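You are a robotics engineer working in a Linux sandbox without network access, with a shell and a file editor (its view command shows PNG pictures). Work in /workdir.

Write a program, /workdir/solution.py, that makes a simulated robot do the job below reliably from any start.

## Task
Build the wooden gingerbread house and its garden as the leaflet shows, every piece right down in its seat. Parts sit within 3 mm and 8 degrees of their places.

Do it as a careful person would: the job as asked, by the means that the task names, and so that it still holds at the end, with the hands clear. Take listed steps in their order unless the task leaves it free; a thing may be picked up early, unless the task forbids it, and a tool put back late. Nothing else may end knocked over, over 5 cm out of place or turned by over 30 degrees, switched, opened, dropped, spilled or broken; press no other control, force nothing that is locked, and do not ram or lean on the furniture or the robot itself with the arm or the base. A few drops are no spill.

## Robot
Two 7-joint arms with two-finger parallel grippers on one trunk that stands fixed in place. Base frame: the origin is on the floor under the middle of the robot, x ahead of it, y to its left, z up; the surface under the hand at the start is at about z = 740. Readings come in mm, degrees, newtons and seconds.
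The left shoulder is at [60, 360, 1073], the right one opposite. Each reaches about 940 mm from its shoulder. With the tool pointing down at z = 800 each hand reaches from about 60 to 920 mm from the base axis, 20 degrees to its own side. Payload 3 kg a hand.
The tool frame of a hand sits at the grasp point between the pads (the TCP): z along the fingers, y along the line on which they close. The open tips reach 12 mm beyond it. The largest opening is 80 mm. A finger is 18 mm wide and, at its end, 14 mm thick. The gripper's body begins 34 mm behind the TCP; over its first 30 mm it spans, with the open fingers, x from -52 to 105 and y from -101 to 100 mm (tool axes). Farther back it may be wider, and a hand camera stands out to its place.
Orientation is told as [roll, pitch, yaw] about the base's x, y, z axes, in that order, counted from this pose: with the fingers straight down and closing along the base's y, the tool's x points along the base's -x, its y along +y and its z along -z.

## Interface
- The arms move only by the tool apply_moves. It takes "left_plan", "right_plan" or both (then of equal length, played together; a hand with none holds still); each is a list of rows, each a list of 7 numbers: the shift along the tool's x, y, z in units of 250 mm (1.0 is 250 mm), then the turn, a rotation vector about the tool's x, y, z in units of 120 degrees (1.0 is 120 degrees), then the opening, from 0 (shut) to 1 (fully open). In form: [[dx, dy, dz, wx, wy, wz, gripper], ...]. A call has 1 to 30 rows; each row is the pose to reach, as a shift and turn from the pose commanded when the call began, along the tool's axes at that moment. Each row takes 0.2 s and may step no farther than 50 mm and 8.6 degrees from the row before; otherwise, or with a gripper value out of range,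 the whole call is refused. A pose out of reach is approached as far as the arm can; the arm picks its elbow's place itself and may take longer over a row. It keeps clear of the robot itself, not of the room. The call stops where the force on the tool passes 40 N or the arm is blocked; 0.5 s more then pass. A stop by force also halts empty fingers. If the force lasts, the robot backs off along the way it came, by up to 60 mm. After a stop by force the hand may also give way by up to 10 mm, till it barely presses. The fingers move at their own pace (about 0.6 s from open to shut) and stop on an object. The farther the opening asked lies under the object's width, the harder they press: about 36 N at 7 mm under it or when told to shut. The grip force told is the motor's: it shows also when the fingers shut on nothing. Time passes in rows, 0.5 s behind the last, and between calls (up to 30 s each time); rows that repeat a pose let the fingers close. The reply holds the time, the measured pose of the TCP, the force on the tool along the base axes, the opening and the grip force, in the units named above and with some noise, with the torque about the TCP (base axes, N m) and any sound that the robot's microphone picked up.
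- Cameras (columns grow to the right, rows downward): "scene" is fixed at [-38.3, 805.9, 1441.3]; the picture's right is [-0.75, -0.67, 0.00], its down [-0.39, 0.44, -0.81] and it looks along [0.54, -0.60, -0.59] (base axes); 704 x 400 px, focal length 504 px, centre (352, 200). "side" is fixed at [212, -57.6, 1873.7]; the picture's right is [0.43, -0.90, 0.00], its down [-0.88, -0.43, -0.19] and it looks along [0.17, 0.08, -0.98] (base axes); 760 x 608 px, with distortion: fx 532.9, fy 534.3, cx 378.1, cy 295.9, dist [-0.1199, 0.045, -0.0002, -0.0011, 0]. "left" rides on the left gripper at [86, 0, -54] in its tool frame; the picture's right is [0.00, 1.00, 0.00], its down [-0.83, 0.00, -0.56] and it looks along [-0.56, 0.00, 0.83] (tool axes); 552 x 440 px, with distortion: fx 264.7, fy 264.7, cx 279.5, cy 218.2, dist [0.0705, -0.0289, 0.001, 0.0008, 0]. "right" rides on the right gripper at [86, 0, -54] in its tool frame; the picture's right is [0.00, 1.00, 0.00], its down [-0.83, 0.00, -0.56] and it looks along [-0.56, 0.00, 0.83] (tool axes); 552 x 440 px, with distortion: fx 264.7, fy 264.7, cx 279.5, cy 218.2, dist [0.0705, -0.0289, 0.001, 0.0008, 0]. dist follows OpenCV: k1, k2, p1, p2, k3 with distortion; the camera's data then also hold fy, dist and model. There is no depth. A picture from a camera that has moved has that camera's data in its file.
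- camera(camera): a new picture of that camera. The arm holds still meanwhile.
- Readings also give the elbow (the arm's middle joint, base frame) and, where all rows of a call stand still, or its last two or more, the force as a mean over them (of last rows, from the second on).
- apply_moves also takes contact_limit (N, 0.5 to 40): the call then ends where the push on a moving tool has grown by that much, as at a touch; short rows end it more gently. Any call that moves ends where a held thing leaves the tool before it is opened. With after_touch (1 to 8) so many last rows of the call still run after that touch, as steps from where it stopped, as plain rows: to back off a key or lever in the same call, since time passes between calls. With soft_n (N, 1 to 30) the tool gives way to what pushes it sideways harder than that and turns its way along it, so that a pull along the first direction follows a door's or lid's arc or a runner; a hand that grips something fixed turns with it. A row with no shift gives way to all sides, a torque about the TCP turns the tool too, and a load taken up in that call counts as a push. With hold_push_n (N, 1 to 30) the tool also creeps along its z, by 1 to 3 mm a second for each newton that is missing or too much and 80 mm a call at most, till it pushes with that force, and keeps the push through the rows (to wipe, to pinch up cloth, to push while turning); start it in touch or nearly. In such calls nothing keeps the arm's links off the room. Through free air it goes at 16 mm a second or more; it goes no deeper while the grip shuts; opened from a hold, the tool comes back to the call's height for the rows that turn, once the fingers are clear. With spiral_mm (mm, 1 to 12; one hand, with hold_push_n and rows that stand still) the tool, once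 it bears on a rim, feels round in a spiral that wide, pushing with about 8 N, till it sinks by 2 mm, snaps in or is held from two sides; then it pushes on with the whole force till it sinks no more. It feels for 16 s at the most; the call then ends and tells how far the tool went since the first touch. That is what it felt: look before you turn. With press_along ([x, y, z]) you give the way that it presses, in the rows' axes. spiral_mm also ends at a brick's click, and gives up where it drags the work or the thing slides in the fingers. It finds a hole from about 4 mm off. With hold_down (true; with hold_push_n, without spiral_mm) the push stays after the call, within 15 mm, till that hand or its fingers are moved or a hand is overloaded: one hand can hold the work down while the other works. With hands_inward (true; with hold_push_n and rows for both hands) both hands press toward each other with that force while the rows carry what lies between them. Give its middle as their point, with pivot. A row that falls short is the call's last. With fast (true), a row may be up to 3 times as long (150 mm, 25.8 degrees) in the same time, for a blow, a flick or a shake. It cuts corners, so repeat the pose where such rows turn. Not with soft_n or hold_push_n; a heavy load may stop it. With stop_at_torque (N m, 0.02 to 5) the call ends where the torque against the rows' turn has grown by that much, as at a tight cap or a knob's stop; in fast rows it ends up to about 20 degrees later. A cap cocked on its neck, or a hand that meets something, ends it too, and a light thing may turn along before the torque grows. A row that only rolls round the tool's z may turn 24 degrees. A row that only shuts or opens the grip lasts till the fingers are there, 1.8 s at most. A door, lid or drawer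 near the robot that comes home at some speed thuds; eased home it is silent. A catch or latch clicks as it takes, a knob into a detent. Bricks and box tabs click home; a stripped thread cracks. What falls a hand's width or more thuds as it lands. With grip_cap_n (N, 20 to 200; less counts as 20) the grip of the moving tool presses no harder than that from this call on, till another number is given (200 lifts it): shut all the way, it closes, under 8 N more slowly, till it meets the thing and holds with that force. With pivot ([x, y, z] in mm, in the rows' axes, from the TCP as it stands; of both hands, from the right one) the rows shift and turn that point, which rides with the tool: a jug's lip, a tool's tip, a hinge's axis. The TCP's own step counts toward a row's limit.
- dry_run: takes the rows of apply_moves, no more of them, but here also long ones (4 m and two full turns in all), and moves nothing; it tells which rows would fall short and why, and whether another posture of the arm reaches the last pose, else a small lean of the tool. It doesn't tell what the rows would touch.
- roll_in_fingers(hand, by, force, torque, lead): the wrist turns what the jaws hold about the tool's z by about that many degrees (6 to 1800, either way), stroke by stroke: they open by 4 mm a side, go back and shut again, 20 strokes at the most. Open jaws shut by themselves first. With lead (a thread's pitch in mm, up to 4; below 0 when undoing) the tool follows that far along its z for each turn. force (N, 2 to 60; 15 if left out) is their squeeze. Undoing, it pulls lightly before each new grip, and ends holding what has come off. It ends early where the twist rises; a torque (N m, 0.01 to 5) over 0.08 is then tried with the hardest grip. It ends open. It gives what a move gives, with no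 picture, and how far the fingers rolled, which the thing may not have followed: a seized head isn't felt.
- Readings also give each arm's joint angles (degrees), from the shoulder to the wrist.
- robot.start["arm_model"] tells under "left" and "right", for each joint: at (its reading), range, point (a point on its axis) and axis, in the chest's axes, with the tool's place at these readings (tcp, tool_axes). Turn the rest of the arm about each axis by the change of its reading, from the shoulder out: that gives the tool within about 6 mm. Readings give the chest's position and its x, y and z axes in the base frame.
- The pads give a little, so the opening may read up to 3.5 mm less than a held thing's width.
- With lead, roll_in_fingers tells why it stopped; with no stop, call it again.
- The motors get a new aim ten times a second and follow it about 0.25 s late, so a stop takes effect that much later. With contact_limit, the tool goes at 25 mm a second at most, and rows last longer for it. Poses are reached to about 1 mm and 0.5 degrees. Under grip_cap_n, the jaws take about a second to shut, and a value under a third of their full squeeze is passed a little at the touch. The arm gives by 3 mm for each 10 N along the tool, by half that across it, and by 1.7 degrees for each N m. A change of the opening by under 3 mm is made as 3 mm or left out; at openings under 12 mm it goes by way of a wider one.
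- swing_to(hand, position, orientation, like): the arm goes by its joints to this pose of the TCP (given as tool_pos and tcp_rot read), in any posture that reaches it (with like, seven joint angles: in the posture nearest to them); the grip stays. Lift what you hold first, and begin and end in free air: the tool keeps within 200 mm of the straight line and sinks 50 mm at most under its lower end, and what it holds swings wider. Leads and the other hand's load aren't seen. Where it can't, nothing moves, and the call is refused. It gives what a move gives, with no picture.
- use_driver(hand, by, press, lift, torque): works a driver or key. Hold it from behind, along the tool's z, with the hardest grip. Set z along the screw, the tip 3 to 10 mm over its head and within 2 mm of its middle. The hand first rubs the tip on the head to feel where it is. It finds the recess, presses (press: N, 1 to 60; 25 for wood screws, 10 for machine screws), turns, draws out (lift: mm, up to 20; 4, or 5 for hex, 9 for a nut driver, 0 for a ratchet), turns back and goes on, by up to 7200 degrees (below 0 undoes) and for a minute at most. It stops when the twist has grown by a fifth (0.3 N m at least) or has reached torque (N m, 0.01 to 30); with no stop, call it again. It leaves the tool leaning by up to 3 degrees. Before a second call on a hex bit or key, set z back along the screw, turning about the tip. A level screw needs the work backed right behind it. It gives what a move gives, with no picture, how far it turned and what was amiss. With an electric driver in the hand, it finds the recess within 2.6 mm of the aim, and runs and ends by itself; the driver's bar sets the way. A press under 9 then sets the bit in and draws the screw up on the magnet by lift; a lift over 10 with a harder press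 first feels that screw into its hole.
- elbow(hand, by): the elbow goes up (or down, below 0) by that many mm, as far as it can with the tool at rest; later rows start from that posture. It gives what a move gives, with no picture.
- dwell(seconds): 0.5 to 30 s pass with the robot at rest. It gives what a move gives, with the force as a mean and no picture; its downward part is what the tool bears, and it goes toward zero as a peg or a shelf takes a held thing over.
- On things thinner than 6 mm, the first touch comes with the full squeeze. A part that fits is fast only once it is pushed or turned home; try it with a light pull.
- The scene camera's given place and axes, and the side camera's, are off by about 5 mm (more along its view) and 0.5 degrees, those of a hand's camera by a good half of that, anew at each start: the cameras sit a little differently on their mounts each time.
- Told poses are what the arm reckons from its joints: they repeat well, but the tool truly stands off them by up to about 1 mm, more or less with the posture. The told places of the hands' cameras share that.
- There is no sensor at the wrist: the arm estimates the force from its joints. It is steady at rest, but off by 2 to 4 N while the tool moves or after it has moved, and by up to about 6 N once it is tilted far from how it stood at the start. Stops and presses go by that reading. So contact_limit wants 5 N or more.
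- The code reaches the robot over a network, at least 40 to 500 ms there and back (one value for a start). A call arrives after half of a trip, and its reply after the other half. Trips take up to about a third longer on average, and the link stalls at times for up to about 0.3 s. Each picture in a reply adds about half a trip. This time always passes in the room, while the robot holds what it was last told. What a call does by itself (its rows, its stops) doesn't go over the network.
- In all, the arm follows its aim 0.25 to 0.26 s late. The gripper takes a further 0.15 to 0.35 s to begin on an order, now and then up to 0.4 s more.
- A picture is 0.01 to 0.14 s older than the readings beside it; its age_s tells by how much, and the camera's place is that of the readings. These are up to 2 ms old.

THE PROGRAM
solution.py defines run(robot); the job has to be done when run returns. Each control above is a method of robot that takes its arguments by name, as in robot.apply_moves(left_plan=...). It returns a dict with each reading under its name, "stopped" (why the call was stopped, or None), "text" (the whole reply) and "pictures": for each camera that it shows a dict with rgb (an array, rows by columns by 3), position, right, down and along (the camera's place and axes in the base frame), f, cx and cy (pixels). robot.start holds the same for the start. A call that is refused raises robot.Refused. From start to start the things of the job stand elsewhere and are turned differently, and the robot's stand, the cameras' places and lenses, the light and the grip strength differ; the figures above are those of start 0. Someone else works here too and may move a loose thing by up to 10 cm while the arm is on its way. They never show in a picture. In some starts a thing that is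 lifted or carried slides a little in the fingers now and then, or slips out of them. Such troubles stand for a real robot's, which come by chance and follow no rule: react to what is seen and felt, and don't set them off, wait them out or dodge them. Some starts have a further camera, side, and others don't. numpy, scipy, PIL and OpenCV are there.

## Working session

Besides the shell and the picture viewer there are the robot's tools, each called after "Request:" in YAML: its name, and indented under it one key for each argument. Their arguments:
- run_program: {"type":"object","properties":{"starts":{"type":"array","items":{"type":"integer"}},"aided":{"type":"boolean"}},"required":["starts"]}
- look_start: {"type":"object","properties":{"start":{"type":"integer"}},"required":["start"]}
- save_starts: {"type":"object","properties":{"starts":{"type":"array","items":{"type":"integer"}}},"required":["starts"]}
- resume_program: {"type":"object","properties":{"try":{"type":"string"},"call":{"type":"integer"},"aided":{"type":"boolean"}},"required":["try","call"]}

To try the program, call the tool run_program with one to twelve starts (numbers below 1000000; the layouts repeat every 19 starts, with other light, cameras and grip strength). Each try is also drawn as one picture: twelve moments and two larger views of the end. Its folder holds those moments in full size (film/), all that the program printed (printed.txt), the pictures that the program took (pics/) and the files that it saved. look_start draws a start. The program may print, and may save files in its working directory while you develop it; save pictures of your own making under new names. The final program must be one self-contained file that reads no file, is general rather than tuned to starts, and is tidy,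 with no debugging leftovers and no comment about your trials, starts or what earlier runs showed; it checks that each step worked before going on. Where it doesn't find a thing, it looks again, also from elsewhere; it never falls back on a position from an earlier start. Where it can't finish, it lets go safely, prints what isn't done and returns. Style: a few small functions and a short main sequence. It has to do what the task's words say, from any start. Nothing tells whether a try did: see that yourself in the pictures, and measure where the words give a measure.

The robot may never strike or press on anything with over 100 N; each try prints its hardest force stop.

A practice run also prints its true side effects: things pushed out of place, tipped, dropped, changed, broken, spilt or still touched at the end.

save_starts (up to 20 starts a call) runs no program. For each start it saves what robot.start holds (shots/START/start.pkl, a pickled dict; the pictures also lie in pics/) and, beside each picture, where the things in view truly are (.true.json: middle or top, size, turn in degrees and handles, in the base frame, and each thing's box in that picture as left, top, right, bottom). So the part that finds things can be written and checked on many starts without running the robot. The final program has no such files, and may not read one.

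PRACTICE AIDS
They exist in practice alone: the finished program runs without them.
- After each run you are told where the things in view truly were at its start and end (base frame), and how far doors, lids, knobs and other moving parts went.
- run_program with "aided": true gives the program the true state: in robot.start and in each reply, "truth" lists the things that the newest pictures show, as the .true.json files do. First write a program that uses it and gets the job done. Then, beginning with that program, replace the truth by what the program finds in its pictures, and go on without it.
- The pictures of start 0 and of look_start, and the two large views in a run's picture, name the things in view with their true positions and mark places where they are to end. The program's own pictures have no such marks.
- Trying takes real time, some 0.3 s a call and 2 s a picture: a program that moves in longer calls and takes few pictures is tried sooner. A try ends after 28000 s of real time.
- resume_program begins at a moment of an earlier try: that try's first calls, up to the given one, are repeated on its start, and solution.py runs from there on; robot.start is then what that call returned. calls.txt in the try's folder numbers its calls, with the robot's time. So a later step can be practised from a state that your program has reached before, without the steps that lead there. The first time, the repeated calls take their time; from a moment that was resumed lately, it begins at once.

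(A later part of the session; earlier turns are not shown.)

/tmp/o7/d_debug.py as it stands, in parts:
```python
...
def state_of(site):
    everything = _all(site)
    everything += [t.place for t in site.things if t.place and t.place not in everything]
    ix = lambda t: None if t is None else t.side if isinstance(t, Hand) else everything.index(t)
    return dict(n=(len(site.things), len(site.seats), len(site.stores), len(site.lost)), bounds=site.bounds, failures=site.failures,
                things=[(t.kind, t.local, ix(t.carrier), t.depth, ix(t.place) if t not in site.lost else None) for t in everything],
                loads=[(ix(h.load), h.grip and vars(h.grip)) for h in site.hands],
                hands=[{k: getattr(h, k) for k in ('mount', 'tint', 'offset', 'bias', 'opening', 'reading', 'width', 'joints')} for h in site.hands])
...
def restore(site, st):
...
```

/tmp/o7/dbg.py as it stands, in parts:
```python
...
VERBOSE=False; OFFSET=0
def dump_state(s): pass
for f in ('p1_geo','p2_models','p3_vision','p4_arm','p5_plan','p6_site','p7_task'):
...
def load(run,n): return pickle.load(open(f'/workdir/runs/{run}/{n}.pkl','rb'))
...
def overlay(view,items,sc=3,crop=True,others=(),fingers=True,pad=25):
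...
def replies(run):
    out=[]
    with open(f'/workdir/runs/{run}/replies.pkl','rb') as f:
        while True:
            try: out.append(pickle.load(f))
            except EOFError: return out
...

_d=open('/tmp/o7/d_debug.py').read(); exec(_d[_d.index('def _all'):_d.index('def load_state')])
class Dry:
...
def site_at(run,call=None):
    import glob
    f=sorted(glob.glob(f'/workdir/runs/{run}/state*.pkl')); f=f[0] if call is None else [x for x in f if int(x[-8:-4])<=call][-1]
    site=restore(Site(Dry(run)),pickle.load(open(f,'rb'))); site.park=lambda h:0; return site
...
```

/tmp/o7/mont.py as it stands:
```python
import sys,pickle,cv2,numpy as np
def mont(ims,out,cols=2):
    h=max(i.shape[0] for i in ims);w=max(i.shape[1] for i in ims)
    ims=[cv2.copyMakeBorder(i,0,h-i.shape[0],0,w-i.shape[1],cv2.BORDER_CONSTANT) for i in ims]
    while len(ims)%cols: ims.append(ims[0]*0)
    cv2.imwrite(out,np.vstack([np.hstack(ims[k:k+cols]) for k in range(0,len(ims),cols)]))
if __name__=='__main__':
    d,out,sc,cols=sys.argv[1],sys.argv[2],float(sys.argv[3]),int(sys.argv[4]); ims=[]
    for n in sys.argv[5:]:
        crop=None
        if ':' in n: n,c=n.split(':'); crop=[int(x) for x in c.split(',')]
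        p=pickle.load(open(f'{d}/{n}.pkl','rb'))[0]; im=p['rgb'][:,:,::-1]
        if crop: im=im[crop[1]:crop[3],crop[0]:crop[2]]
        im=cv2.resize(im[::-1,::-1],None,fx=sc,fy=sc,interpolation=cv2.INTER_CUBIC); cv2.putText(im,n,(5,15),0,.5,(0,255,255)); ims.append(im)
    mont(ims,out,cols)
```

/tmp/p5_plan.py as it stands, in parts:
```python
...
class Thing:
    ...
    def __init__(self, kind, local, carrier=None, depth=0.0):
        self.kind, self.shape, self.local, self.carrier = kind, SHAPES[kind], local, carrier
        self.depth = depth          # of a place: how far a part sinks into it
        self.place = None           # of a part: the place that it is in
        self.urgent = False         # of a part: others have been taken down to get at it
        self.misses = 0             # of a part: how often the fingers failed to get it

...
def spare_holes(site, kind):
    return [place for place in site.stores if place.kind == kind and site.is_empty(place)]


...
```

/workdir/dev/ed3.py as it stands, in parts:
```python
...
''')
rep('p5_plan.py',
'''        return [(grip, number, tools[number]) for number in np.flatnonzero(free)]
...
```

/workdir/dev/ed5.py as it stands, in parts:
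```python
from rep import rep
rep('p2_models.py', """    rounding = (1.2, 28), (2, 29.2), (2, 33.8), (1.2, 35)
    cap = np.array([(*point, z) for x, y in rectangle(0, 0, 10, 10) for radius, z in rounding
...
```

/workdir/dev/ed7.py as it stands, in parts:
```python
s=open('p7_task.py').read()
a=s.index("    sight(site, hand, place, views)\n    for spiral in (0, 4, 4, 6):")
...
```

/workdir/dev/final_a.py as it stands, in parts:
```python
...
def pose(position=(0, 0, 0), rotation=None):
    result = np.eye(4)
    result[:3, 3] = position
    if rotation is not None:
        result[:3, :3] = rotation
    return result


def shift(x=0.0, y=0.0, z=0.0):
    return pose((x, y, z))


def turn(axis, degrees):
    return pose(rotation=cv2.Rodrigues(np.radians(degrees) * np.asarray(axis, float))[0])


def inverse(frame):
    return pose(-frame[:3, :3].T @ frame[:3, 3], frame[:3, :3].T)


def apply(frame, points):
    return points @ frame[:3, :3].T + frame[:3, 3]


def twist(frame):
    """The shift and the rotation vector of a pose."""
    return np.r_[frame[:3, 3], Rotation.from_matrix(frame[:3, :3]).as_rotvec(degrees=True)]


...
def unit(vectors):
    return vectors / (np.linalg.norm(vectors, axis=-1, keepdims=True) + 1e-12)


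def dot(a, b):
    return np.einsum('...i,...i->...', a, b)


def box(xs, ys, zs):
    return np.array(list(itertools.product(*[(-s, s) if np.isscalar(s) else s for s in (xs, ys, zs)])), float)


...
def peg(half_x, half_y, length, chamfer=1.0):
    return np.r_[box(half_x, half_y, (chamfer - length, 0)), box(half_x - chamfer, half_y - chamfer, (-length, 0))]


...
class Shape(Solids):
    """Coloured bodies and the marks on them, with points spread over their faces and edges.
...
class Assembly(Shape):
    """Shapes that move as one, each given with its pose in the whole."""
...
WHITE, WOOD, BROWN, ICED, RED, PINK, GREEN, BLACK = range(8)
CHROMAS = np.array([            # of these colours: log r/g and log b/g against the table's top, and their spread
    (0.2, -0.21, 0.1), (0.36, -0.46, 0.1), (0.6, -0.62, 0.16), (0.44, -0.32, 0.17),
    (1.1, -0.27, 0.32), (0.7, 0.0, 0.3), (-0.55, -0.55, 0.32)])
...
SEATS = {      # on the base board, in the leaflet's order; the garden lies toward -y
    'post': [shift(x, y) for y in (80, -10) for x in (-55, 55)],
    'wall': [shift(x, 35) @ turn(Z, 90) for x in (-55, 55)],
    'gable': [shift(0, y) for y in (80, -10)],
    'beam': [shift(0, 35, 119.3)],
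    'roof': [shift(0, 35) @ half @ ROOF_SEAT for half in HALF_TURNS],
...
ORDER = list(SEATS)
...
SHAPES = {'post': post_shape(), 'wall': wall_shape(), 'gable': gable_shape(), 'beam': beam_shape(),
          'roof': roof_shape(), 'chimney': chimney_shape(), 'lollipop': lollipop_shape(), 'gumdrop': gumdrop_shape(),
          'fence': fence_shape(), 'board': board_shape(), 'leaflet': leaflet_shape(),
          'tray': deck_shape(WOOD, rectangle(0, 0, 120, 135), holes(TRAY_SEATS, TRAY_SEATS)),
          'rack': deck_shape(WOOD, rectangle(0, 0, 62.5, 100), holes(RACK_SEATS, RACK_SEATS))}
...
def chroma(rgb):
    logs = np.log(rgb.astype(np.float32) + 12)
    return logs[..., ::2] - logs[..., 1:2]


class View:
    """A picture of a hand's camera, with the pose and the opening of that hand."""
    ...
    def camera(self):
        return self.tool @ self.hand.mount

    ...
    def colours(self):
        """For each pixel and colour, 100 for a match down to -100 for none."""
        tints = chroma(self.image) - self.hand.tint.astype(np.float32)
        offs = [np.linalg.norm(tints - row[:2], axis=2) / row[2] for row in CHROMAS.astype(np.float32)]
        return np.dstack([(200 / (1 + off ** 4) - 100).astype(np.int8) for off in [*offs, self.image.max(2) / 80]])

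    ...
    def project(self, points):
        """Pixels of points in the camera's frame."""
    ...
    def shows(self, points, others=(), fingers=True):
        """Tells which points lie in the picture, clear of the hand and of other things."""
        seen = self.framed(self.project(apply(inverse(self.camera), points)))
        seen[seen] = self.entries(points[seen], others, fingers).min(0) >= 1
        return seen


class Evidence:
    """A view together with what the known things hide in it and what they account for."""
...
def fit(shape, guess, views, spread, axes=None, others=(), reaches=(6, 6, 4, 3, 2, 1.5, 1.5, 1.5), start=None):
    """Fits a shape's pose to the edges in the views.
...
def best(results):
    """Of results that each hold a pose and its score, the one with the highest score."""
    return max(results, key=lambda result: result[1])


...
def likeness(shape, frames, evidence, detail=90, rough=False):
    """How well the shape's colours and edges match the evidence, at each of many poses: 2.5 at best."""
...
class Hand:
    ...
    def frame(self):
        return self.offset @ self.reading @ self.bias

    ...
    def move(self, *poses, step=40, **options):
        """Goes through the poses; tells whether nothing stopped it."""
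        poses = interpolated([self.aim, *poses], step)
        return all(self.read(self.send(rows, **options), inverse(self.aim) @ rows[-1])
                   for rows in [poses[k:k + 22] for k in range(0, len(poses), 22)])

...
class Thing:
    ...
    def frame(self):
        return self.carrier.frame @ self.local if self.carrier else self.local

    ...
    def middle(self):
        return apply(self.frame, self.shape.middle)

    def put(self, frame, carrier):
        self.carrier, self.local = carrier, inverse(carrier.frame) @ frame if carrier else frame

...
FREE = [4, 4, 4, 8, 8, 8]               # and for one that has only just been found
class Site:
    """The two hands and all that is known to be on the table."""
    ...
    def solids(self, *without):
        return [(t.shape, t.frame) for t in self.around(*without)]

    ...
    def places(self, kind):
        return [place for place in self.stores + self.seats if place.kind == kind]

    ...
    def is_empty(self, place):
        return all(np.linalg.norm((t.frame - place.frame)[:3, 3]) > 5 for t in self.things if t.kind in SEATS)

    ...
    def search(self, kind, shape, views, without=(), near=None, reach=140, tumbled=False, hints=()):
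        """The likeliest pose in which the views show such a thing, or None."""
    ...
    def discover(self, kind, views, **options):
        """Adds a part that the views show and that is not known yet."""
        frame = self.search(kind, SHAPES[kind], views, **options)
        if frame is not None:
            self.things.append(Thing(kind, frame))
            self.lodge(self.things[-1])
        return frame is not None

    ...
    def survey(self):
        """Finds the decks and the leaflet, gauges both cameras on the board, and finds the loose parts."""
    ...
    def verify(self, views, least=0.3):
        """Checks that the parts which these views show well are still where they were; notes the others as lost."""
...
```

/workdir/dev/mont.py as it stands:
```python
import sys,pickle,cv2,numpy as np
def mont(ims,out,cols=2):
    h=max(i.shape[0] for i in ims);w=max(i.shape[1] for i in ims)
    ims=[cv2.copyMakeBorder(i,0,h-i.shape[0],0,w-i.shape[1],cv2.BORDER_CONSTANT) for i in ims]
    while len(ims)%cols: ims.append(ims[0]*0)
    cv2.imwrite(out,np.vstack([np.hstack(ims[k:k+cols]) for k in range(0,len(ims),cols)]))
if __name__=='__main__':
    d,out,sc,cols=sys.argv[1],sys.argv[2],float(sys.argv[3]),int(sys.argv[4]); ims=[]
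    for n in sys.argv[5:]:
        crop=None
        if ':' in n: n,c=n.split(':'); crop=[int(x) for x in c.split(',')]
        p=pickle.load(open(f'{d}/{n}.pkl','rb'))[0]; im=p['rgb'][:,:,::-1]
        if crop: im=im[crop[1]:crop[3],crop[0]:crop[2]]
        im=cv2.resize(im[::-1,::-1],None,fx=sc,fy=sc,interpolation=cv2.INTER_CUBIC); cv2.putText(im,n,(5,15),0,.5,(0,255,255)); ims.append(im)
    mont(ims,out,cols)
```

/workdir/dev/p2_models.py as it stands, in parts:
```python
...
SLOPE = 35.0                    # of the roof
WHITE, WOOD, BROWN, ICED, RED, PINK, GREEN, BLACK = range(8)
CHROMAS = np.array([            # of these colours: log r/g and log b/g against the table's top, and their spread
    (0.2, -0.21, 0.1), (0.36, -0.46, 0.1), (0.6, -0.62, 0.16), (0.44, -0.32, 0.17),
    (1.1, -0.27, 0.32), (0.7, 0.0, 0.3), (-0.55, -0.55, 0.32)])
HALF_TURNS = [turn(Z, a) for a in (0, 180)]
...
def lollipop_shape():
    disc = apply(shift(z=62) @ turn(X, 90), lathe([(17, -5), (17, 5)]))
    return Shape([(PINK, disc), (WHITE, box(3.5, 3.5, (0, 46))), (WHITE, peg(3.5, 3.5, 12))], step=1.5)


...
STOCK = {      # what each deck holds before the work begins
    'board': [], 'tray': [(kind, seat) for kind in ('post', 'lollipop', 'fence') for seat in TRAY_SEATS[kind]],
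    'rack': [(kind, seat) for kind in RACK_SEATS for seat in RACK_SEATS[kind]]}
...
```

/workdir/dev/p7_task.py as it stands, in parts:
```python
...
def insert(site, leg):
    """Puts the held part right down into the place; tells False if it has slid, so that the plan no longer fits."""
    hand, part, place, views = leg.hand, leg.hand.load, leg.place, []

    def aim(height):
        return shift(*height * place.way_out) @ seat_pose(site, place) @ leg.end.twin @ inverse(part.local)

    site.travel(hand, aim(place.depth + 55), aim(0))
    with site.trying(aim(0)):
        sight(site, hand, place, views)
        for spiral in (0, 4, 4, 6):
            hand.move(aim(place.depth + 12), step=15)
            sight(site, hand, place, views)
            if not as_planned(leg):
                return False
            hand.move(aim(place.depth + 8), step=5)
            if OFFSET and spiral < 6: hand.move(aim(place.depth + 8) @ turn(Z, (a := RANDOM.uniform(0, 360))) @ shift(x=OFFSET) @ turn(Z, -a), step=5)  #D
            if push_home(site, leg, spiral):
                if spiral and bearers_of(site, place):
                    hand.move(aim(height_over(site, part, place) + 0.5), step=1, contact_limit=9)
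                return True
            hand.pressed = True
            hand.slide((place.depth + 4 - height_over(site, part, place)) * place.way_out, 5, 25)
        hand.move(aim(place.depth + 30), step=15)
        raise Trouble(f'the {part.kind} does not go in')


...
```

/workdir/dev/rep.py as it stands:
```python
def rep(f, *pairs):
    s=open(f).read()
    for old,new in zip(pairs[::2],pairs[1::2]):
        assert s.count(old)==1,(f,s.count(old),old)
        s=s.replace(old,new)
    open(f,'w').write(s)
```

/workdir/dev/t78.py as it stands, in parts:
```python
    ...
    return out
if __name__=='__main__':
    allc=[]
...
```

```bash
cd /workdir/dev; cat > fromrun.py <<'E'
# rebuilds a site from the pictures of a final-build run
from dbg import *
import glob
def pic(run,name):
    p=json.load(open(f'/workdir/runs/{run}/pics/{name}.json')); p['rgb']=cv2.imread(f'/workdir/runs/{run}/pics/{name}.png')[:,:,::-1].copy(); return p
def names(run,a,b):
    return sorted([os.path.basename(f)[:-4] for f in glob.glob(f'/workdir/runs/{run}/pics/*.png') if a<=int(os.path.basename(f).split('_')[0])<=b],key=lambda n:int(n.split('_')[0]))
class R:
    start=pickle.load(open('/workdir/shots/1/start.pkl','rb')); Refused=KeyError
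    def dry_run(s,**k): return {'text':''}
def views(run,site,a,b,width=80):
    out=[]
    for n in names(run,a,b):
        h=site.hands[n.endswith('right')]; h.width=width; out.append(View(pic(run,n),h))
    return out
def surveyed(run):
    site=Site(R()); ns=names(run,1,200)[:20]; k=[0]
    def batch(hand,*a):
        out=[]
        while ns and ns[0].endswith(hand.side) and len(out)<5: out.append(View(pic(run,ns.pop(0)),hand))
        return out
    site.overview=batch; site.circle_views=batch
    for h in site.hands: h.width=80
    site.survey(); del site.overview, site.circle_views
    return site
E
cat > t80.py <<'E'
from fromrun import *
run='040_start58'; print(names(run,1,90))
site=surveyed(run)
for t in site.things: print(t.kind,t.middle)
exec(_d[_d.index('def _all'):_d.index('def dump_state')]) if False else None
pickle.dump(state_of(site),open('/tmp/s58.pkl','wb'))
E
time OMP_NUM_THREADS=1 python t80.py
```

```text
['006_left', '009_left', '013_left', '016_left', '020_left', '026_right', '029_right', '033_right', '036_right', '040_right', '046_right', '049_right', '053_right', '056_right', '062_left', '066_left', '070_left', '073_left', '077_left', '084_left', '086_left']
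tray [ 562.96 -274.56  748.71]
post [ 603.24 -186.88  786.9 ]
post [ 599.62 -246.77  786.83]
post [ 596.   -306.66  786.75]
post [ 592.38 -366.55  786.68]
lollipop [ 670.69 -231.03  791.5 ]
lollipop [ 664.66 -330.85  791.38]
fence [ 532.51 -197.61  768.73]
fence [ 523.46 -347.33  768.54]
rack [692.19 343.44 749.38]
wall [620.3  365.02 788.26]
wall [668.18 350.61 788.34]
gable [716.01 336.19 809.17]
gable [763.89 321.78 809.26]
board [673.05  49.22 749.02]
leaflet [976.64   9.37 872.34]
roof [485.99 442.89 756.31]
roof [468.7  281.31 756.37]
beam [470.63  16.6  752.67]
chimney [428.1  -22.02 763.11]
gumdrop [ 453.47 -113.91  756.01]
gumdrop [525.42 -87.73 756.01]
gumdrop [430.5  143.54 756.1 ]
gumdrop [ 861.27 -260.59  756.3 ]
real	0m53.314s
user	0m52.520s
sys	0m0.523s
```

```bash
cd /workdir/dev; cat > t81.py <<'E'
from fromrun import *
import dbg
run='040_start58'
def mk():
    site=restore(Site(R()),pickle.load(open('/tmp/s58.pkl','rb')))
    # state before the slip: house built
    for kind in ORDER[:6]:
        for t,seat in zip([t for t in site.things if t.kind==kind],[s for s in site.seats if s.kind==kind]):
            t.place=seat; t.put(seat.frame,seat.carrier)
    site.things.remove([t for t in site.things if t.kind=='lollipop'][0])
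    return site
if __name__=='__main__':
    site=mk(); dbg.VERBOSE=True
    vs=views(run,site,567,582); print(len(vs))
    site.verify(vs)
    print([ (p.frame[:3,3].round(), site.is_empty(p)) for p in site.places('lollipop')])
    t=time.time(); f=site.search('lollipop',SHAPES['lollipop'],vs,tumbled=True); print(time.time()-t, f)
    hole=min(site.places('lollipop'),key=lambda p:np.linalg.norm(p.frame[:2,3]-(528,-272)))
    ims=[cv2.resize(overlay(v,[(SHAPES['lollipop'],hole.frame)],4,pad=30),(300,300)) for v in vs]
    cv2.imwrite('/tmp/a.png',np.hstack(ims))
E
time OMP_NUM_THREADS=1 python t81.py
```

```text
6
follow tray [ 0.17 -0.5   0.64 -0.04 -0.12 -0.1 ] 0.80927753
refit lollipop [-0.16  0.46  0.25  0.63 -0.2  -0.76] 0.75062114
refit fence [-0.08  0.42 -1.19  0.42 -0.14 -0.21] 0.75544894
refit fence [-0.14  0.21 -0.99  0.1   0.41 -0.  ] 0.7307908
refit gumdrop [ 0.39 -0.02 -0.39 -0.01 -0.01  0.04] 0.8440005
refit gumdrop [-0.37 -0.52 -0.11 -0.02  0.01  0.08] 0.800166
[(array([ 670., -231.,  758.]), True), (array([ 664., -331.,  759.]), False), (array([ 528., -273.,  758.]), True), (array([778.,  97., 758.]), True), (array([566.,  92., 758.]), True)]
search lollipop [(array([ 525., -273.,  791.]), np.float64(1.0), np.float64(0.31)), (array([ 523., -273.,  791.]), np.float64(1.0), np.float64(0.29)), (array([ 525., -273.,  791.]), np.float64(1.0), np.float64(0.22)), (array([683., -63., 761.]), np.float64(0.45), np.float64(0.12))]
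5.726624250411987 None
real	0m7.112s
user	0m7.002s
sys	0m0.116s
```

View /tmp/a.png

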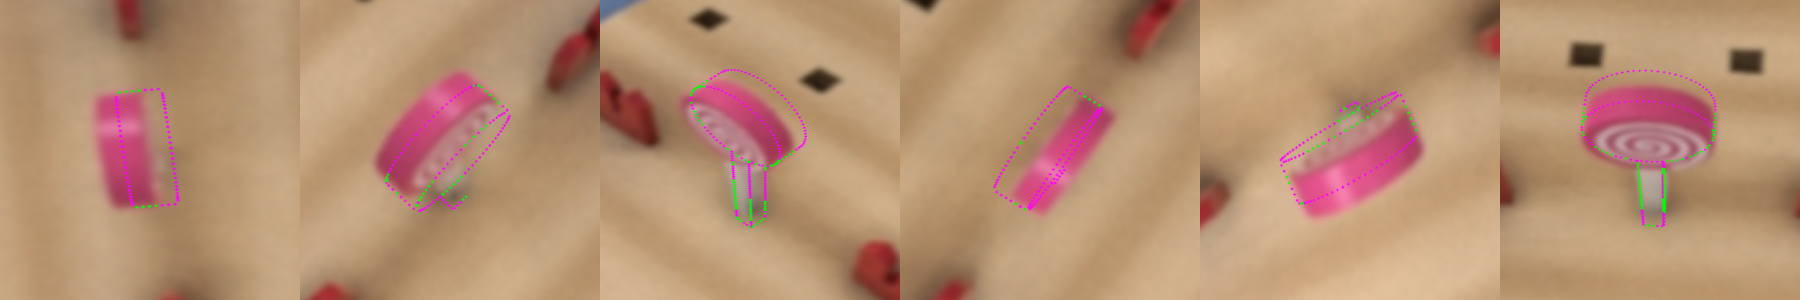

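```bash
cd /workdir/dev; cat > t82.py <<'E'
from t81 import *
site=mk()
S=SHAPES['lollipop']
for a,b in ((567,582),(567,596),(602,635)):
    vs=views(run,site,a,b); site.verify(vs)
    hole=min(site.places('lollipop'),key=lambda p:np.linalg.norm(p.frame[:2,3]-(528,-272)))
    oth=site.solids(); ev=[Evidence(v,oth) for v in vs]
    res=[fit(S,hole.frame@turn(X,x)@turn(Y,y)@shift(z=z),vs,FREE,others=oth) for x in (-6,-3,0,3,6) for y in (0,) for z in (0,3)]
    for f,s in sorted(res,key=lambda r:-r[1])[:4]: print(a,b,twist(inverse(hole.frame)@f),round(s,2),likeness(S,f[None],ev,200))
    f,s=best(res)
    if a==567 and b==582:
        ims=[cv2.resize(overlay(v,[(S,f)],4,pad=30),(300,300)) for v in vs]
        ims2=[]
        for v in vs:
            px=v.project(apply(inverse(v.camera),apply(f,S.middle[None])))[0].astype(int); c=v.colours[max(px[1]-45,0):px[1]+45,max(px[0]-45,0):px[0]+45]
            ims2.append(cv2.resize(np.uint8(np.dstack([c[...,WHITE],c[...,WOOD],c[...,PINK]]).astype(int)+100)[::-1,::-1],(300,300)))
        cv2.imwrite('/tmp/a.png',np.vstack([np.hstack(ims),np.hstack(ims2)]))
    p=[t for t in site.things if t.kind=='lollipop'][0]; oth=site.solids(p); ev=[Evidence(v,oth) for v in vs]
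    f,s=fit(S,p.frame,vs,FREE,others=oth); print('other',s,likeness(S,f[None],ev,200))
E
time OMP_NUM_THREADS=1 python t82.py
```

```text
567 582 [ 0.44 -0.48 -0.39  3.28 -0.24 -0.56] 0.71 [0.45]
567 582 [ 0.51 -0.46 -0.53  3.44 -0.37 -0.99] 0.71 [0.46]
567 582 [ 0.47 -0.56 -0.28  3.22 -0.3  -0.25] 0.71 [0.45]
567 582 [ 0.49 -0.42 -0.04  3.58 -0.34 -0.89] 0.7 [0.48]
other 0.7631181 [0.88]
567 596 [ 0.46 -0.5  -0.2   3.26 -0.25 -0.38] 0.77 [0.51]
567 596 [ 0.47 -0.48 -0.17  3.29 -0.28 -0.22] 0.77 [0.51]
567 596 [ 0.47 -0.56 -0.16  3.3  -0.27 -0.51] 0.76 [0.51]
567 596 [ 0.47 -0.51  0.03  3.39 -0.28 -0.56] 0.75 [0.5]
other 0.78386676 [0.94]
602 635 [ 0.51 -0.54 -0.24  3.13 -0.11 -0.54] 0.73 [0.43]
602 635 [ 0.51 -0.53 -0.27  3.14 -0.08 -0.61] 0.73 [0.42]
602 635 [ 0.5  -0.44 -0.07  3.53 -0.15  0.51] 0.69 [0.41]
602 635 [ 0.5  -0.32  0.6   3.79 -0.14 -0.27] 0.65 [0.41]
other 0.7018312 [0.93]
real	0m11.488s
user	0m11.141s
sys	0m0.311s
```

View /tmp/a.png

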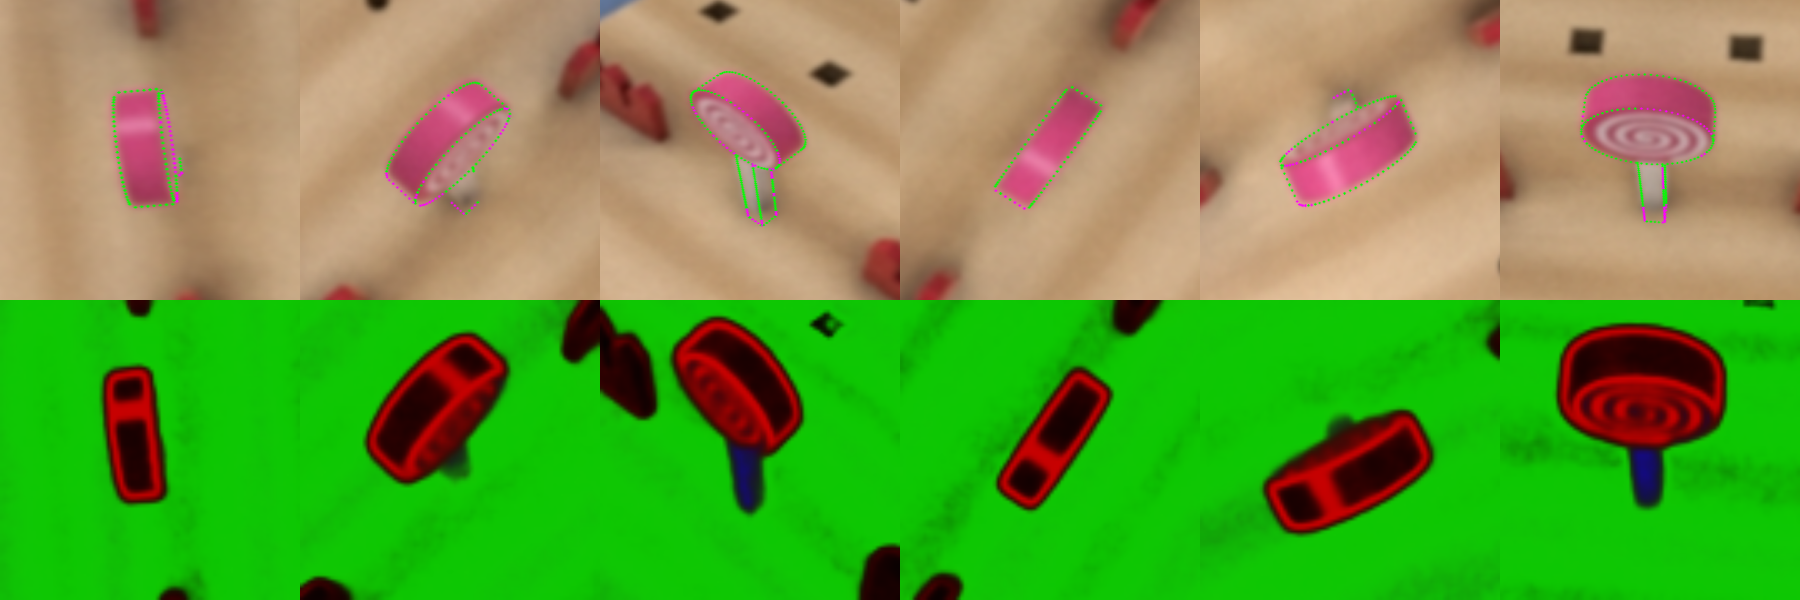

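```bash
cd /workdir/dev; for d in ../runs/*; do if ls $d/state*.pkl >/dev/null 2>&1 && [ -f $d/replies.pkl ]; then echo -n "$(basename $d) "; fi; done; echo
cat > t83.py <<'E'
from dbg import *
import glob, collections
def stream(run):
    with open(f'/workdir/runs/{run}/replies.pkl','rb') as f:
        while True:
            try: yield pickle.load(f)
            except EOFError: return
out=collections.defaultdict(list)
for run in sys.argv[1:]:
    try: site=site_at(run)
    except Exception as e: print(run,e); continue
    if any(t.place in site.seats for t in site.things): continue
    vs=[]
    for name,k,r in stream(run):
        if name=='camera':
            h=site.hands[k['camera']=='right']; h.width=80; p=dict(r['pictures'][k['camera']]); p['rgb']=cv2.imdecode(p['rgb'],1); vs.append(View(p,h))
            if len(vs)>=19: break
    for t in site.things:
        if t.kind not in SEATS: continue
        S=t.shape; pts=apply(t.frame,S.points); nr=S.normals@t.frame[:3,:3].T
        for v in vs:
            ray=unit(pts-v.camera[:3,3]); ok=dot(ray,nr)<-0.45
            if np.linalg.norm(v.camera[:3,3]-t.middle)>420: continue
            ok[ok]=v.shows(pts[ok],site.solids())
            if not ok.any(): continue
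            px=(v.project(apply(inverse(v.camera),pts[ok]))+.5).astype(int); c=chroma(v.image)[px[:,1],px[:,0]]-v.hand.tint
            cols=S.colours[ok]; face=np.abs(S.normals[ok][:,1])>.9
            for col in set(cols):
                for fc in ((0,1) if t.kind=='lollipop' and col==PINK else (None,)):
                    m=(cols==col)&(True if fc is None else face==fc)
                    out[t.kind,int(col),fc].append((run,c[m]))
pickle.dump(dict(out),open('/tmp/cols.pkl','wb'))
for key,l in sorted(out.items(),key=str):
    c=np.concatenate([x for _,x in l]); row=CHROMAS[key[1]]; off=np.linalg.norm(c-row[:2],axis=1)/row[2]; m=2/(1+off**4)-1
    per=[]
    for run in sorted({r for r,_ in l}):
        x=np.concatenate([x for r,x in l if r==run])
        if len(x)>20: per.append(np.mean(2/(1+(np.linalg.norm(x-row[:2],axis=1)/row[2])**4)-1))
    print(key,len(c),'model',row,'p10/50/90',np.percentile(c,[10,50,90],axis=0).T.round(2).tolist(),'match',m.mean().round(2),'per run',np.percentile(per,[0,50,100]).round(2))
E
```

```text
009_start3 009_start4 009_start6 010_start3 010_start4 011_start3 011_start4 011_start5 012_start3 012_start5 013_start10 013_start7 013_start8 013_start9 015_start10 015_start11 015_start12 015_start13 016_start12 016_start14 016_start17 016_start3 017_start14 017_start15 017_start16 017_start18 018_start19 018_start20 018_start21 018_start23 019_start5 019_start6 019_start7 019_start8 020_start10 020_start11 020_start7 020_start9 022_start10 023_start9 024_start11 025_start10 026_start22 026_start24 026_start25 026_start26 027_start27 027_start28 027_start29 027_start30 028_start31 028_start32 028_start33 028_start34 029_start31 030_start35 030_start36 030_start37 030_start50 032_start35 033_start35 034_start36 035_start38 035_start39 035_start54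 035_start55 036_start40 036_start41 036_start42 036_start73 
```

```bash
cd /workdir/dev; time OMP_NUM_THREADS=1 python t83.py 018_start19 018_start20 018_start21 018_start23 026_start22 026_start24 026_start25 026_start26 027_start27 027_start28 027_start29 027_start30 028_start31 028_start32 028_start33 028_start34 030_start35 030_start36 030_start37 030_start50 035_start38 035_start39 035_start54 035_start55 036_start40 036_start41 036_start42 036_start73
```

```text
('beam', 0, None) 44325 model [ 0.2  -0.21  0.1 ] p10/50/90 [[0.15, 0.18, 0.2], [-0.21, -0.19, -0.15]] match 0.85 per run [0.64 0.88 0.93]
('chimney', 0, None) 4982 model [ 0.2  -0.21  0.1 ] p10/50/90 [[0.17, 0.19, 0.23], [-0.21, -0.2, -0.17]] match 0.83 per run [0.39 0.91 0.97]
('chimney', 4, None) 3047 model [ 1.1  -0.27  0.32] p10/50/90 [[0.58, 1.11, 1.32], [-0.11, -0.02, 0.04]] match -0.03 per run [-0.31 -0.06  0.29]
('fence', 4, None) 12640 model [ 1.1  -0.27  0.32] p10/50/90 [[0.7, 1.05, 1.24], [-0.4, -0.28, -0.16]] match 0.58 per run [0.5  0.58 0.66]
('gable', 2, None) 25346 model [ 0.6  -0.62  0.16] p10/50/90 [[0.45, 0.62, 0.66], [-0.69, -0.63, -0.37]] match 0.54 per run [0.4  0.55 0.67]
('gumdrop', 1, None) 1127 model [ 0.36 -0.46  0.1 ] p10/50/90 [[-0.03, 0.11, 0.23], [-0.42, -0.19, -0.08]] match -0.9 per run [-0.99 -0.98 -0.26]
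('gumdrop', 6, None) 18238 model [-0.55 -0.55  0.32] p10/50/90 [[-0.73, -0.62, -0.44], [-0.65, -0.6, -0.48]] match 0.86 per run [0.71 0.87 0.94]
('lollipop', 0, None) 2083 model [ 0.2  -0.21  0.1 ] p10/50/90 [[0.23, 0.25, 0.29], [-0.32, -0.27, -0.23]] match 0.26 per run [-0.64  0.31  0.51]
('lollipop', 5, 0) 4153 model [0.7 0.  0.3] p10/50/90 [[0.78, 1.02, 1.11], [0.0, 0.16, 0.22]] match -0.1 per run [-0.29 -0.11  0.07]
('lollipop', 5, 1) 1229 model [0.7 0.  0.3] p10/50/90 [[0.46, 0.52, 0.84], [-0.16, -0.13, 0.04]] match 0.43 per run [0.1  0.44 0.5 ]
('post', 0, None) 21694 model [ 0.2  -0.21  0.1 ] p10/50/90 [[0.2, 0.22, 0.27], [-0.3, -0.24, -0.21]] match 0.67 per run [0.49 0.68 0.83]
('roof', 3, None) 61815 model [ 0.44 -0.32  0.17] p10/50/90 [[0.28, 0.39, 0.54], [-0.36, -0.27, -0.22]] match 0.52 per run [0.46 0.52 0.58]
('roof', 4, None) 1286 model [ 1.1  -0.27  0.32] p10/50/90 [[0.98, 1.21, 1.34], [-0.18, -0.11, -0.07]] match 0.55 per run [0.43 0.54 0.71]
('wall', 2, None) 11109 model [ 0.6  -0.62  0.16] p10/50/90 [[0.38, 0.59, 0.65], [-0.69, -0.61, -0.47]] match 0.54 per run [0.3  0.66 0.87]
real	0m22.023s
user	0m20.776s
sys	0m1.118s
```

```bash
cd /workdir/dev; sed -n '/^class Shape/,/^class Assembly/p' p1_geo.py; sed -n '/^class Assembly/,$p' p1_geo.py | head -20; python - <<'E'
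import glob,re,collections,numpy as np
d=collections.defaultdict(list)
for f in sorted(glob.glob('/workdir/runs/0[23]*/log.txt')):
    first=None
    for l in open(f):
        m=re.match(r'(\d+)s c(\d+) p(\d+) search (\w+) \[\(array\(\[([^\]]*)\]\), ([-\d.]+), ([-\d.]+)\)',l)
        if m: d[m[4],int(m[3])>20].append((float(m[7]),f.split('/')[3][:11],m[2],m[6]))
for k,v in sorted(d.items()):
    s=sorted(v); print(k,len(v),np.percentile([x[0] for x in v],[0,10,50,90]).round(2), [x for x in s if 0.15<x[0]<0.55][:14] if k[0] not in('tray','rack','board','leaflet') else '')
E
```

```text
class Shape(Solids):
    """Coloured bodies and the marks on them, with points spread over their faces and edges.

    A mark is (frame, outline, sign): an anticlockwise outline in that frame's x-y plane, with
    sign 1 where its inside is the lighter and -1 where it is the darker.
    """

    def __init__(self, bodies, marks=(), step=2.0):
        super().__init__([corners for _, corners in bodies])
        self.step = step
        faces = [self._face_points(k, colour) for k, (colour, _) in enumerate(bodies)]
        self.points, self.normals, self.colours = map(np.concatenate, zip(*faces))
        edges = [self._edge_points(k) for k in range(len(bodies))] + [self._mark_points(*mark) for mark in marks]
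        self.edges, self.tangents, self.left, self.right, self.signs = map(np.concatenate, zip(*edges))
        self.steps, self.colour = np.full(len(self.edges), step), np.bincount(self.colours).argmax()
        self.cloud = np.r_[self.corners, self.edges[self.signs == 0], self.points]
        self.cloud = self.cloud[np.unique(np.round(self.cloud / 3), axis=0, return_index=True)[1]]

    def resting(self, down):
        """The pose in which the shape rests on the plane z = 0 with about this side down."""
        centre = np.average([hull.points.mean(0) for hull in self.hulls], 0, [hull.volume for hull in self.hulls])
        planes = ConvexHull(self.corners).equations
        depths = -(planes[:, :3] @ centre + planes[:, 3])
        face = np.argmax(planes[:, :3] @ down / depths)
        rotation = Rotation.align_vectors([-Z], [planes[face, :3]])[0].as_matrix()
        return pose(depths[face] * Z - rotation @ centre, rotation)

    def marks_near(self, point, radius):
        """This shape with no edges but those of the marks round that point."""
        result, keep = copy.copy(self), (self.signs != 0) & (np.linalg.norm(self.edges - point, axis=1) < radius)
        for name in ('edges', 'tangents', 'left', 'right', 'signs', 'steps'):
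            setattr(result, name, getattr(self, name)[keep])
        return result

    def _others(self, k, points):
        return np.delete(self.distances(points), k, axis=1).min(1, initial=9)

    def _face_points(self, k, colour):
        hull = self.hulls[k]
        triangles = hull.points[hull.simplices]
        areas = np.linalg.norm(np.cross(triangles[:, 1] - triangles[:, 0], triangles[:, 2] - triangles[:, 0]), axis=1)
        faces = RANDOM.choice(len(areas), int(hull.area / (2 * self.step) ** 2) + 1, p=areas / areas.sum())
        points = np.einsum('nk,nki->ni', RANDOM.dirichlet([1, 1, 1], len(faces)), triangles[faces])
        normals = hull.equations[faces, :3]
        keep = self._others(k, points + 0.1 * normals) > 0
        return points[keep], normals[keep], np.full(keep.sum(), colour)

    def _along(self, a, b):
        count = max(1, round(np.linalg.norm(b - a) / self.step))
        return [(a + (b - a) * (i + 0.5) / count, unit(b - a)) for i in range(count)]

    def _edge_points(self, k):
        hull, rows = self.hulls[k], []
        for face, (corners, neighbours) in enumerate(zip(hull.simplices, hull.neighbors)):
            for opposite, other in enumerate(neighbours):
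                left, right = hull.equations[[face, other], :3]
                if other > face and left @ right < 0.9999:
                    ends = hull.points[np.delete(corners, opposite)]
                    rows += [(*sample, left, right) for sample in self._along(*ends)]
        points, tangents, left, right = map(np.array, zip(*rows))
        keep = self._others(k, points) > -0.05
        for face, other in ((left, right), (right, left)):
            beyond = points + 0.3 * unit(other - face * dot(face, other)[:, None])
            keep &= (self._others(k, beyond - 0.1 * face) > 0) | (self._others(k, beyond + 0.1 * face) < 0)
        return points[keep], tangents[keep], left[keep], right[keep], np.zeros(keep.sum())

    def _mark_points(self, frame, outline, sign):
        corners = apply(frame, np.c_[outline, np.zeros(len(outline))])
        rows = [sample for a, b in zip(corners, np.roll(corners, -1, 0)) for sample in self._along(a, b)]
        points, tangents = map(np.array, zip(*rows))
        normals = np.tile(frame[:3, 2], (len(points), 1))
        return points, tangents, normals, normals, np.full(len(points), float(sign))


class Assembly(Shape):
class Assembly(Shape):
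    """Shapes that move as one, each given with its pose in the whole."""

    def __init__(self, members):
        Solids.__init__(self, [apply(frame, hull.points) for shape, frame in members for hull in shape.hulls])
        self.colour = members[0][0].colour
        for names, carry in ((('points', 'edges', 'cloud'), apply),
                             (('normals', 'tangents', 'left', 'right'), lambda frame, rows: rows @ frame[:3, :3].T),
                             (('colours', 'signs', 'steps'), lambda frame, rows: rows)):
            for name in names:
                setattr(self, name, np.concatenate([carry(frame, getattr(shape, name)) for shape, frame in members]))


('beam', False) 11 [1.5  1.53 1.6  1.66] []
('beam', True) 224 [0.   0.   0.75 1.23] [(0.44, '035_start54', '4672', '-1.0'), (0.48, '035_start54', '3268', '1.0'), (0.51, '035_start54', '2080', '-0.48'), (0.53, '035_start54', '2431', '-0.6')]
('board', False) 28 [1.21 1.31 1.59 1.8 ] 
('board', True) 14 [-0.03  0.    0.02  0.04] 
('chimney', False) 11 [0.5  0.52 0.81 0.91] [(0.5, '036_start41', '67', '0.07'), (0.52, '026_start22', '44', '0.07')]
('chimney', True) 26 [0.06 0.53 0.76 0.98] [(0.43, '030_start37', '509', '0.07'), (0.49, '036_start41', '583', '-0.5')]
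('fence', True) 2 [0.63 0.63 0.64 0.66] []
('gable', False) 5 [0.44 0.44 0.47 1.23] [(0.44, '021_start7', '26', '0.0'), (0.45, '021_start7', '69', '0.0'), (0.47, '021_start7', '23', '-0.0')]
('gable', True) 27 [0.4  0.65 0.76 1.05] [(0.4, '020_start11', '369', '0.0')]
('gumdrop', False) 44 [0.35 0.6  0.87 1.  ] [(0.35, '020_start7', '42', '1.0'), (0.39, '026_start26', '42', '1.0'), (0.45, '030_start37', '68', '0.0')]
('gumdrop', True) 110 [0.   0.42 0.82 0.97] [(0.21, '026_start24', '569', '1.0'), (0.22, '026_start24', '601', '1.0'), (0.25, '028_start33', '463', '0.0'), (0.33, '030_start37', '652', '1.0'), (0.36, '026_start24', '564', '-0.0'), (0.37, '026_start24', '548', '0.0'), (0.39, '026_start24', '596', '-0.0'), (0.42, '026_start24', '580', '-0.0'), (0.46, '027_start30', '538', '1.0'), (0.46, '036_start41', '944', '1.0'), (0.49, '020_start7', '86', '-0.04'), (0.5, '026_start26', '557', '-0.0'), (0.51, '020_start9', '47', '1.0'), (0.54, '026_start24', '590', '1.0')]
('leaflet', False) 28 [0.6  0.82 1.13 1.26] 
('lollipop', True) 4 [0.31 0.32 0.41 0.52] [(0.31, '026_start24', '612', '1.0'), (0.33, '026_start24', '620', '1.0'), (0.49, '026_start24', '648', '1.0'), (0.54, '026_start24', '643', '1.0')]
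('post', True) 13 [0.   0.47 0.67 1.46] [(0.46, '032_start35', '377', '0.49'), (0.53, '032_start35', '377', '-0.4')]
('rack', False) 29 [0.39 0.51 0.63 0.69] 
('rack', True) 1 [0.17 0.17 0.17 0.17] 
('roof', False) 23 [0.56 0.74 0.94 1.09] []
('roof', True) 66 [0.   0.18 0.92 1.08] [(0.17, '032_start35', '114', '-0.27'), (0.18, '032_start35', '224', '-0.97'), (0.19, '032_start35', '280', '-0.43'), (0.28, '032_start35', '170', '0.83'), (0.29, '032_start35', '302', '0.83')]
('tray', False) 28 [0.65 0.72 0.84 0.89] 
('wall', False) 8 [0.   0.36 0.74 0.9 ] [(0.52, '024_start11', '24', '0.88')]
('wall', True) 36 [0.   0.   0.72 1.1 ] [(0.21, '024_start11', '225', '-0.43'), (0.26, '024_start11', '246', '-1.0'), (0.26, '024_start11', '282', '0.01'), (0.34, '020_start11', '172', '0.16'), (0.34, '024_start11', '260', '-1.0'), (0.36, '024_start11', '160', '-0.99')]
```

```bash
cd /workdir/dev; mkdir -p a_src; cp p[1-7]_*.py a_src/; cat > e90.py <<'E'
from rep import rep
rep('p2_models.py','WHITE, WOOD, BROWN, ICED, RED, PINK, GREEN, BLACK = range(8)','WHITE, WOOD, BROWN, ICED, RED, PINK, CERISE, GREEN, BLACK = range(9)',
 '(1.1, -0.27, 0.32), (0.7, 0.0, 0.3), (-0.55, -0.55, 0.32)])','(1.1, -0.19, 0.32), (0.7, 0.0, 0.3), (0.98, 0.14, 0.26), (-0.55, -0.55, 0.32)])',
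 '''    return Shape([(PINK, disc), (WHITE, box(3.5, 3.5, (0, 46))), (WHITE, peg(3.5, 3.5, 12))], step=1.5)
''','''    shape = Shape([(PINK, disc), (WHITE, box(3.5, 3.5, (0, 46))), (WHITE, peg(3.5, 3.5, 12))], step=1.5)
    shape.colours[(shape.colours == PINK) & (np.abs(shape.normals[:, 1]) < 0.5)] = CERISE       # the rim has no swirl
    return shape
''')
rep('p5_plan.py',"if place.kind == kind and site.is_empty(place)]","if place.kind == kind and site.is_empty(place) and not place.misses]",
 "        self.misses = 0             # of a part: how often the fingers failed to get it","        self.misses = 0             # how often the fingers failed to get this part, or a part to enter this place")
rep('p7_task.py',"""        hand.move(aim(place.depth + 30), step=15)
        raise""","""        place.misses += 1
        hand.move(aim(place.depth + 30), step=15)
        raise""")
E
python e90.py; diff -r a_src . | grep -v '^Only'; grep -n "misses" p*.py
cat > t84.py <<'E'
from t81 import *
site=mk(); dbg.VERBOSE=False
S=SHAPES['lollipop']; import dbg as D
def note(*a,**k):
    if a[0]=='search': print('   ',*a[1:2],[(x[0].tolist(),float(x[1]),float(x[2])) for x in a[2]])
D.note=note
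for a,b in ((567,582),(602,635),(656,671),(991,1006)):
    vs=views(run,site,a,b); site.verify(vs)
    f=site.search('lollipop',S,vs,tumbled=True); print(a,b,None if f is None else f[:3,3])
    if f is not None and a<600:
        site.discover('lollipop',vs,near=apply(f,S.middle),reach=60,tumbled=True,hints=[f]); p=site.things.pop(); print('place',p.place and p.place.frame[:3,3],twist(inverse(p.place.frame)@p.frame) if p.place else 0)
E
time OMP_NUM_THREADS=1 python t84.py &
cat > t85.py <<'E'
from dbg import *
import dbg as D
def stream(run):
    with open(f'/workdir/runs/{run}/replies.pkl','rb') as f:
        while True:
            try: yield pickle.load(f)
            except EOFError: return
last=[0]
def note(*a,**k):
    if a[0]=='search': last[0]=float(a[2][0][2])
D.note=note
for run in sys.argv[1:]:
    site=site_at(run); vs=[]
    for name,k,r in stream(run):
        if name=='camera':
            h=site.hands[k['camera']=='right']; h.width=80; p=dict(r['pictures'][k['camera']]); p['rgb']=cv2.imdecode(p['rgb'],1); vs.append(View(p,h))
            if len(vs)>=19: break
    c=[t for t in site.things if t.kind=='chimney'][0]; out=[run]
    f=site.search('chimney',c.shape,vs,[c]+[t for t in site.things if t.kind=='gumdrop']); out+=['chimney',last[0],None if f is None else np.linalg.norm(apply(f,c.shape.middle)-c.middle).round(1)]
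    site.search('chimney',c.shape,vs); out+=['phantom',last[0]]
    tray=site.decks['tray']; shape=Assembly([(SHAPES[name], seat) for name, seat in [('tray', pose()), *STOCK['tray']]])
    f=site.search('tray',shape,vs[:10],site.things); out+=['tray',last[0],None if f is None else np.abs(twist(inverse(tray.frame)@f)).max().round(1)]
    print(*out,flush=True)
E
time OMP_NUM_THREADS=1 python t85.py 026_start22 036_start41 026_start24 026_start25 027_start27 027_start28 028_start31 030_start35; wait
```

```text
diff -r a_src/p2_models.py ./p2_models.py
6c6
< WHITE, WOOD, BROWN, ICED, RED, PINK, GREEN, BLACK = range(8)
---
> WHITE, WOOD, BROWN, ICED, RED, PINK, CERISE, GREEN, BLACK = range(9)
9c9
<     (1.1, -0.27, 0.32), (0.7, 0.0, 0.3), (-0.55, -0.55, 0.32)])
---
>     (1.1, -0.19, 0.32), (0.7, 0.0, 0.3), (0.98, 0.14, 0.26), (-0.55, -0.55, 0.32)])
61c61,63
<     return Shape([(PINK, disc), (WHITE, box(3.5, 3.5, (0, 46))), (WHITE, peg(3.5, 3.5, 12))], step=1.5)
---
>     shape = Shape([(PINK, disc), (WHITE, box(3.5, 3.5, (0, 46))), (WHITE, peg(3.5, 3.5, 12))], step=1.5)
>     shape.colours[(shape.colours == PINK) & (np.abs(shape.normals[:, 1]) < 0.5)] = CERISE       # the rim has no swirl
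>     return shape
diff -r a_src/p5_plan.py ./p5_plan.py
11c11
<         self.misses = 0             # of a part: how often the fingers failed to get it
---
>         self.misses = 0             # how often the fingers failed to get this part, or a part to enter this place
332c332
<     return [place for place in site.stores if place.kind == kind and site.is_empty(place)]
---
>     return [place for place in site.stores if place.kind == kind and site.is_empty(place) and not place.misses]
diff -r a_src/p7_task.py ./p7_task.py
217a218
>         place.misses += 1
p5_plan.py:11:        self.misses = 0             # how often the fingers failed to get this part, or a part to enter this place
p5_plan.py:332:    return [place for place in site.stores if place.kind == kind and site.is_empty(place) and not place.misses]
p7_task.py:55:    part.misses += 1
p7_task.py:218:        place.misses += 1
p7_task.py:307:    own = sorted((t for t in parts if t.kind == kind), key=lambda t: (t.misses // 2, t.frame[2, 2] > 0.95))
026_start22 chimney 0.52 0.3 phantom 0.0 tray 0.93 1.0
036_start41 chimney 0.52 0.3 phantom 0.0 tray 1.04 0.0
    lollipop [([525.0, -273.0, 791.0], 1.0, 0.47), ([525.0, -273.0, 791.0], 1.0, 0.43), ([526.0, -271.0, 791.0], 0.99, 0.43), ([525.0, -273.0, 791.0], 1.0, 0.43)]
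567 582 [ 526.97 -273.03  757.74]
    lollipop [([525.0, -273.0, 791.0], 1.0, 0.46), ([525.0, -273.0, 791.0], 1.0, 0.46), ([525.0, -273.0, 791.0], 1.0, 0.43), ([525.0, -273.0, 791.0], 1.0, 0.43)]
place [ 527.5  -272.54  758.3 ] [  0.45  -0.45   0.    -0.43  -5.21 179.19]
    lollipop [([525.0, -273.0, 791.0], 1.0, 0.46), ([525.0, -273.0, 791.0], 1.0, 0.45), ([525.0, -273.0, 791.0], 1.0, 0.44), ([525.0, -273.0, 791.0], 1.0, 0.43)]
602 635 [ 526.79 -272.98  757.99]
    lollipop [([525.0, -272.0, 791.0], 1.0, 0.46), ([525.0, -272.0, 791.0], 1.0, 0.46), ([525.0, -272.0, 791.0], 1.0, 0.43), ([524.0, -272.0, 791.0], 1.0, 0.43)]
656 671 [ 527.09 -272.71  757.65]
    tray [([507.0, -265.0, 789.0], 1.0, 0.83), ([438.0, -259.0, 788.0], 1.0, 0.55), ([438.0, -259.0, 788.0], 1.0, 0.55), ([438.0, -259.0, 788.0], 1.0, 0.54)]
    lollipop [([616.0, -225.0, 792.0], 1.0, 0.61), ([616.0, -225.0, 792.0], 1.0, 0.6), ([616.0, -225.0, 792.0], 1.0, 0.6), ([467.0, -265.0, 791.0], 1.0, 0.46)]
991 1006 [ 615.83 -222.21  758.48]
026_start24 chimney 0.74 0.2 phantom 0.0 tray 0.88 0.0
026_start25 chimney 0.87 0.2 phantom 0.1 tray 1.01 0.1
027_start27 chimney 0.8 0.1 phantom 0.05 tray 0.96 0.0
027_start28 chimney 0.82 0.1 phantom 0.0 tray 0.96 0.1
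028_start31 chimney 0.94 0.1 phantom 0.0 tray 1.0 0.1
030_start35 chimney 0.76 0.1 phantom 0.0 tray 0.97 0.0
real	0m43.087s
user	0m42.158s
sys	0m0.450s

real	2m2.926s
user	2m41.501s
sys	0m2.903s
```

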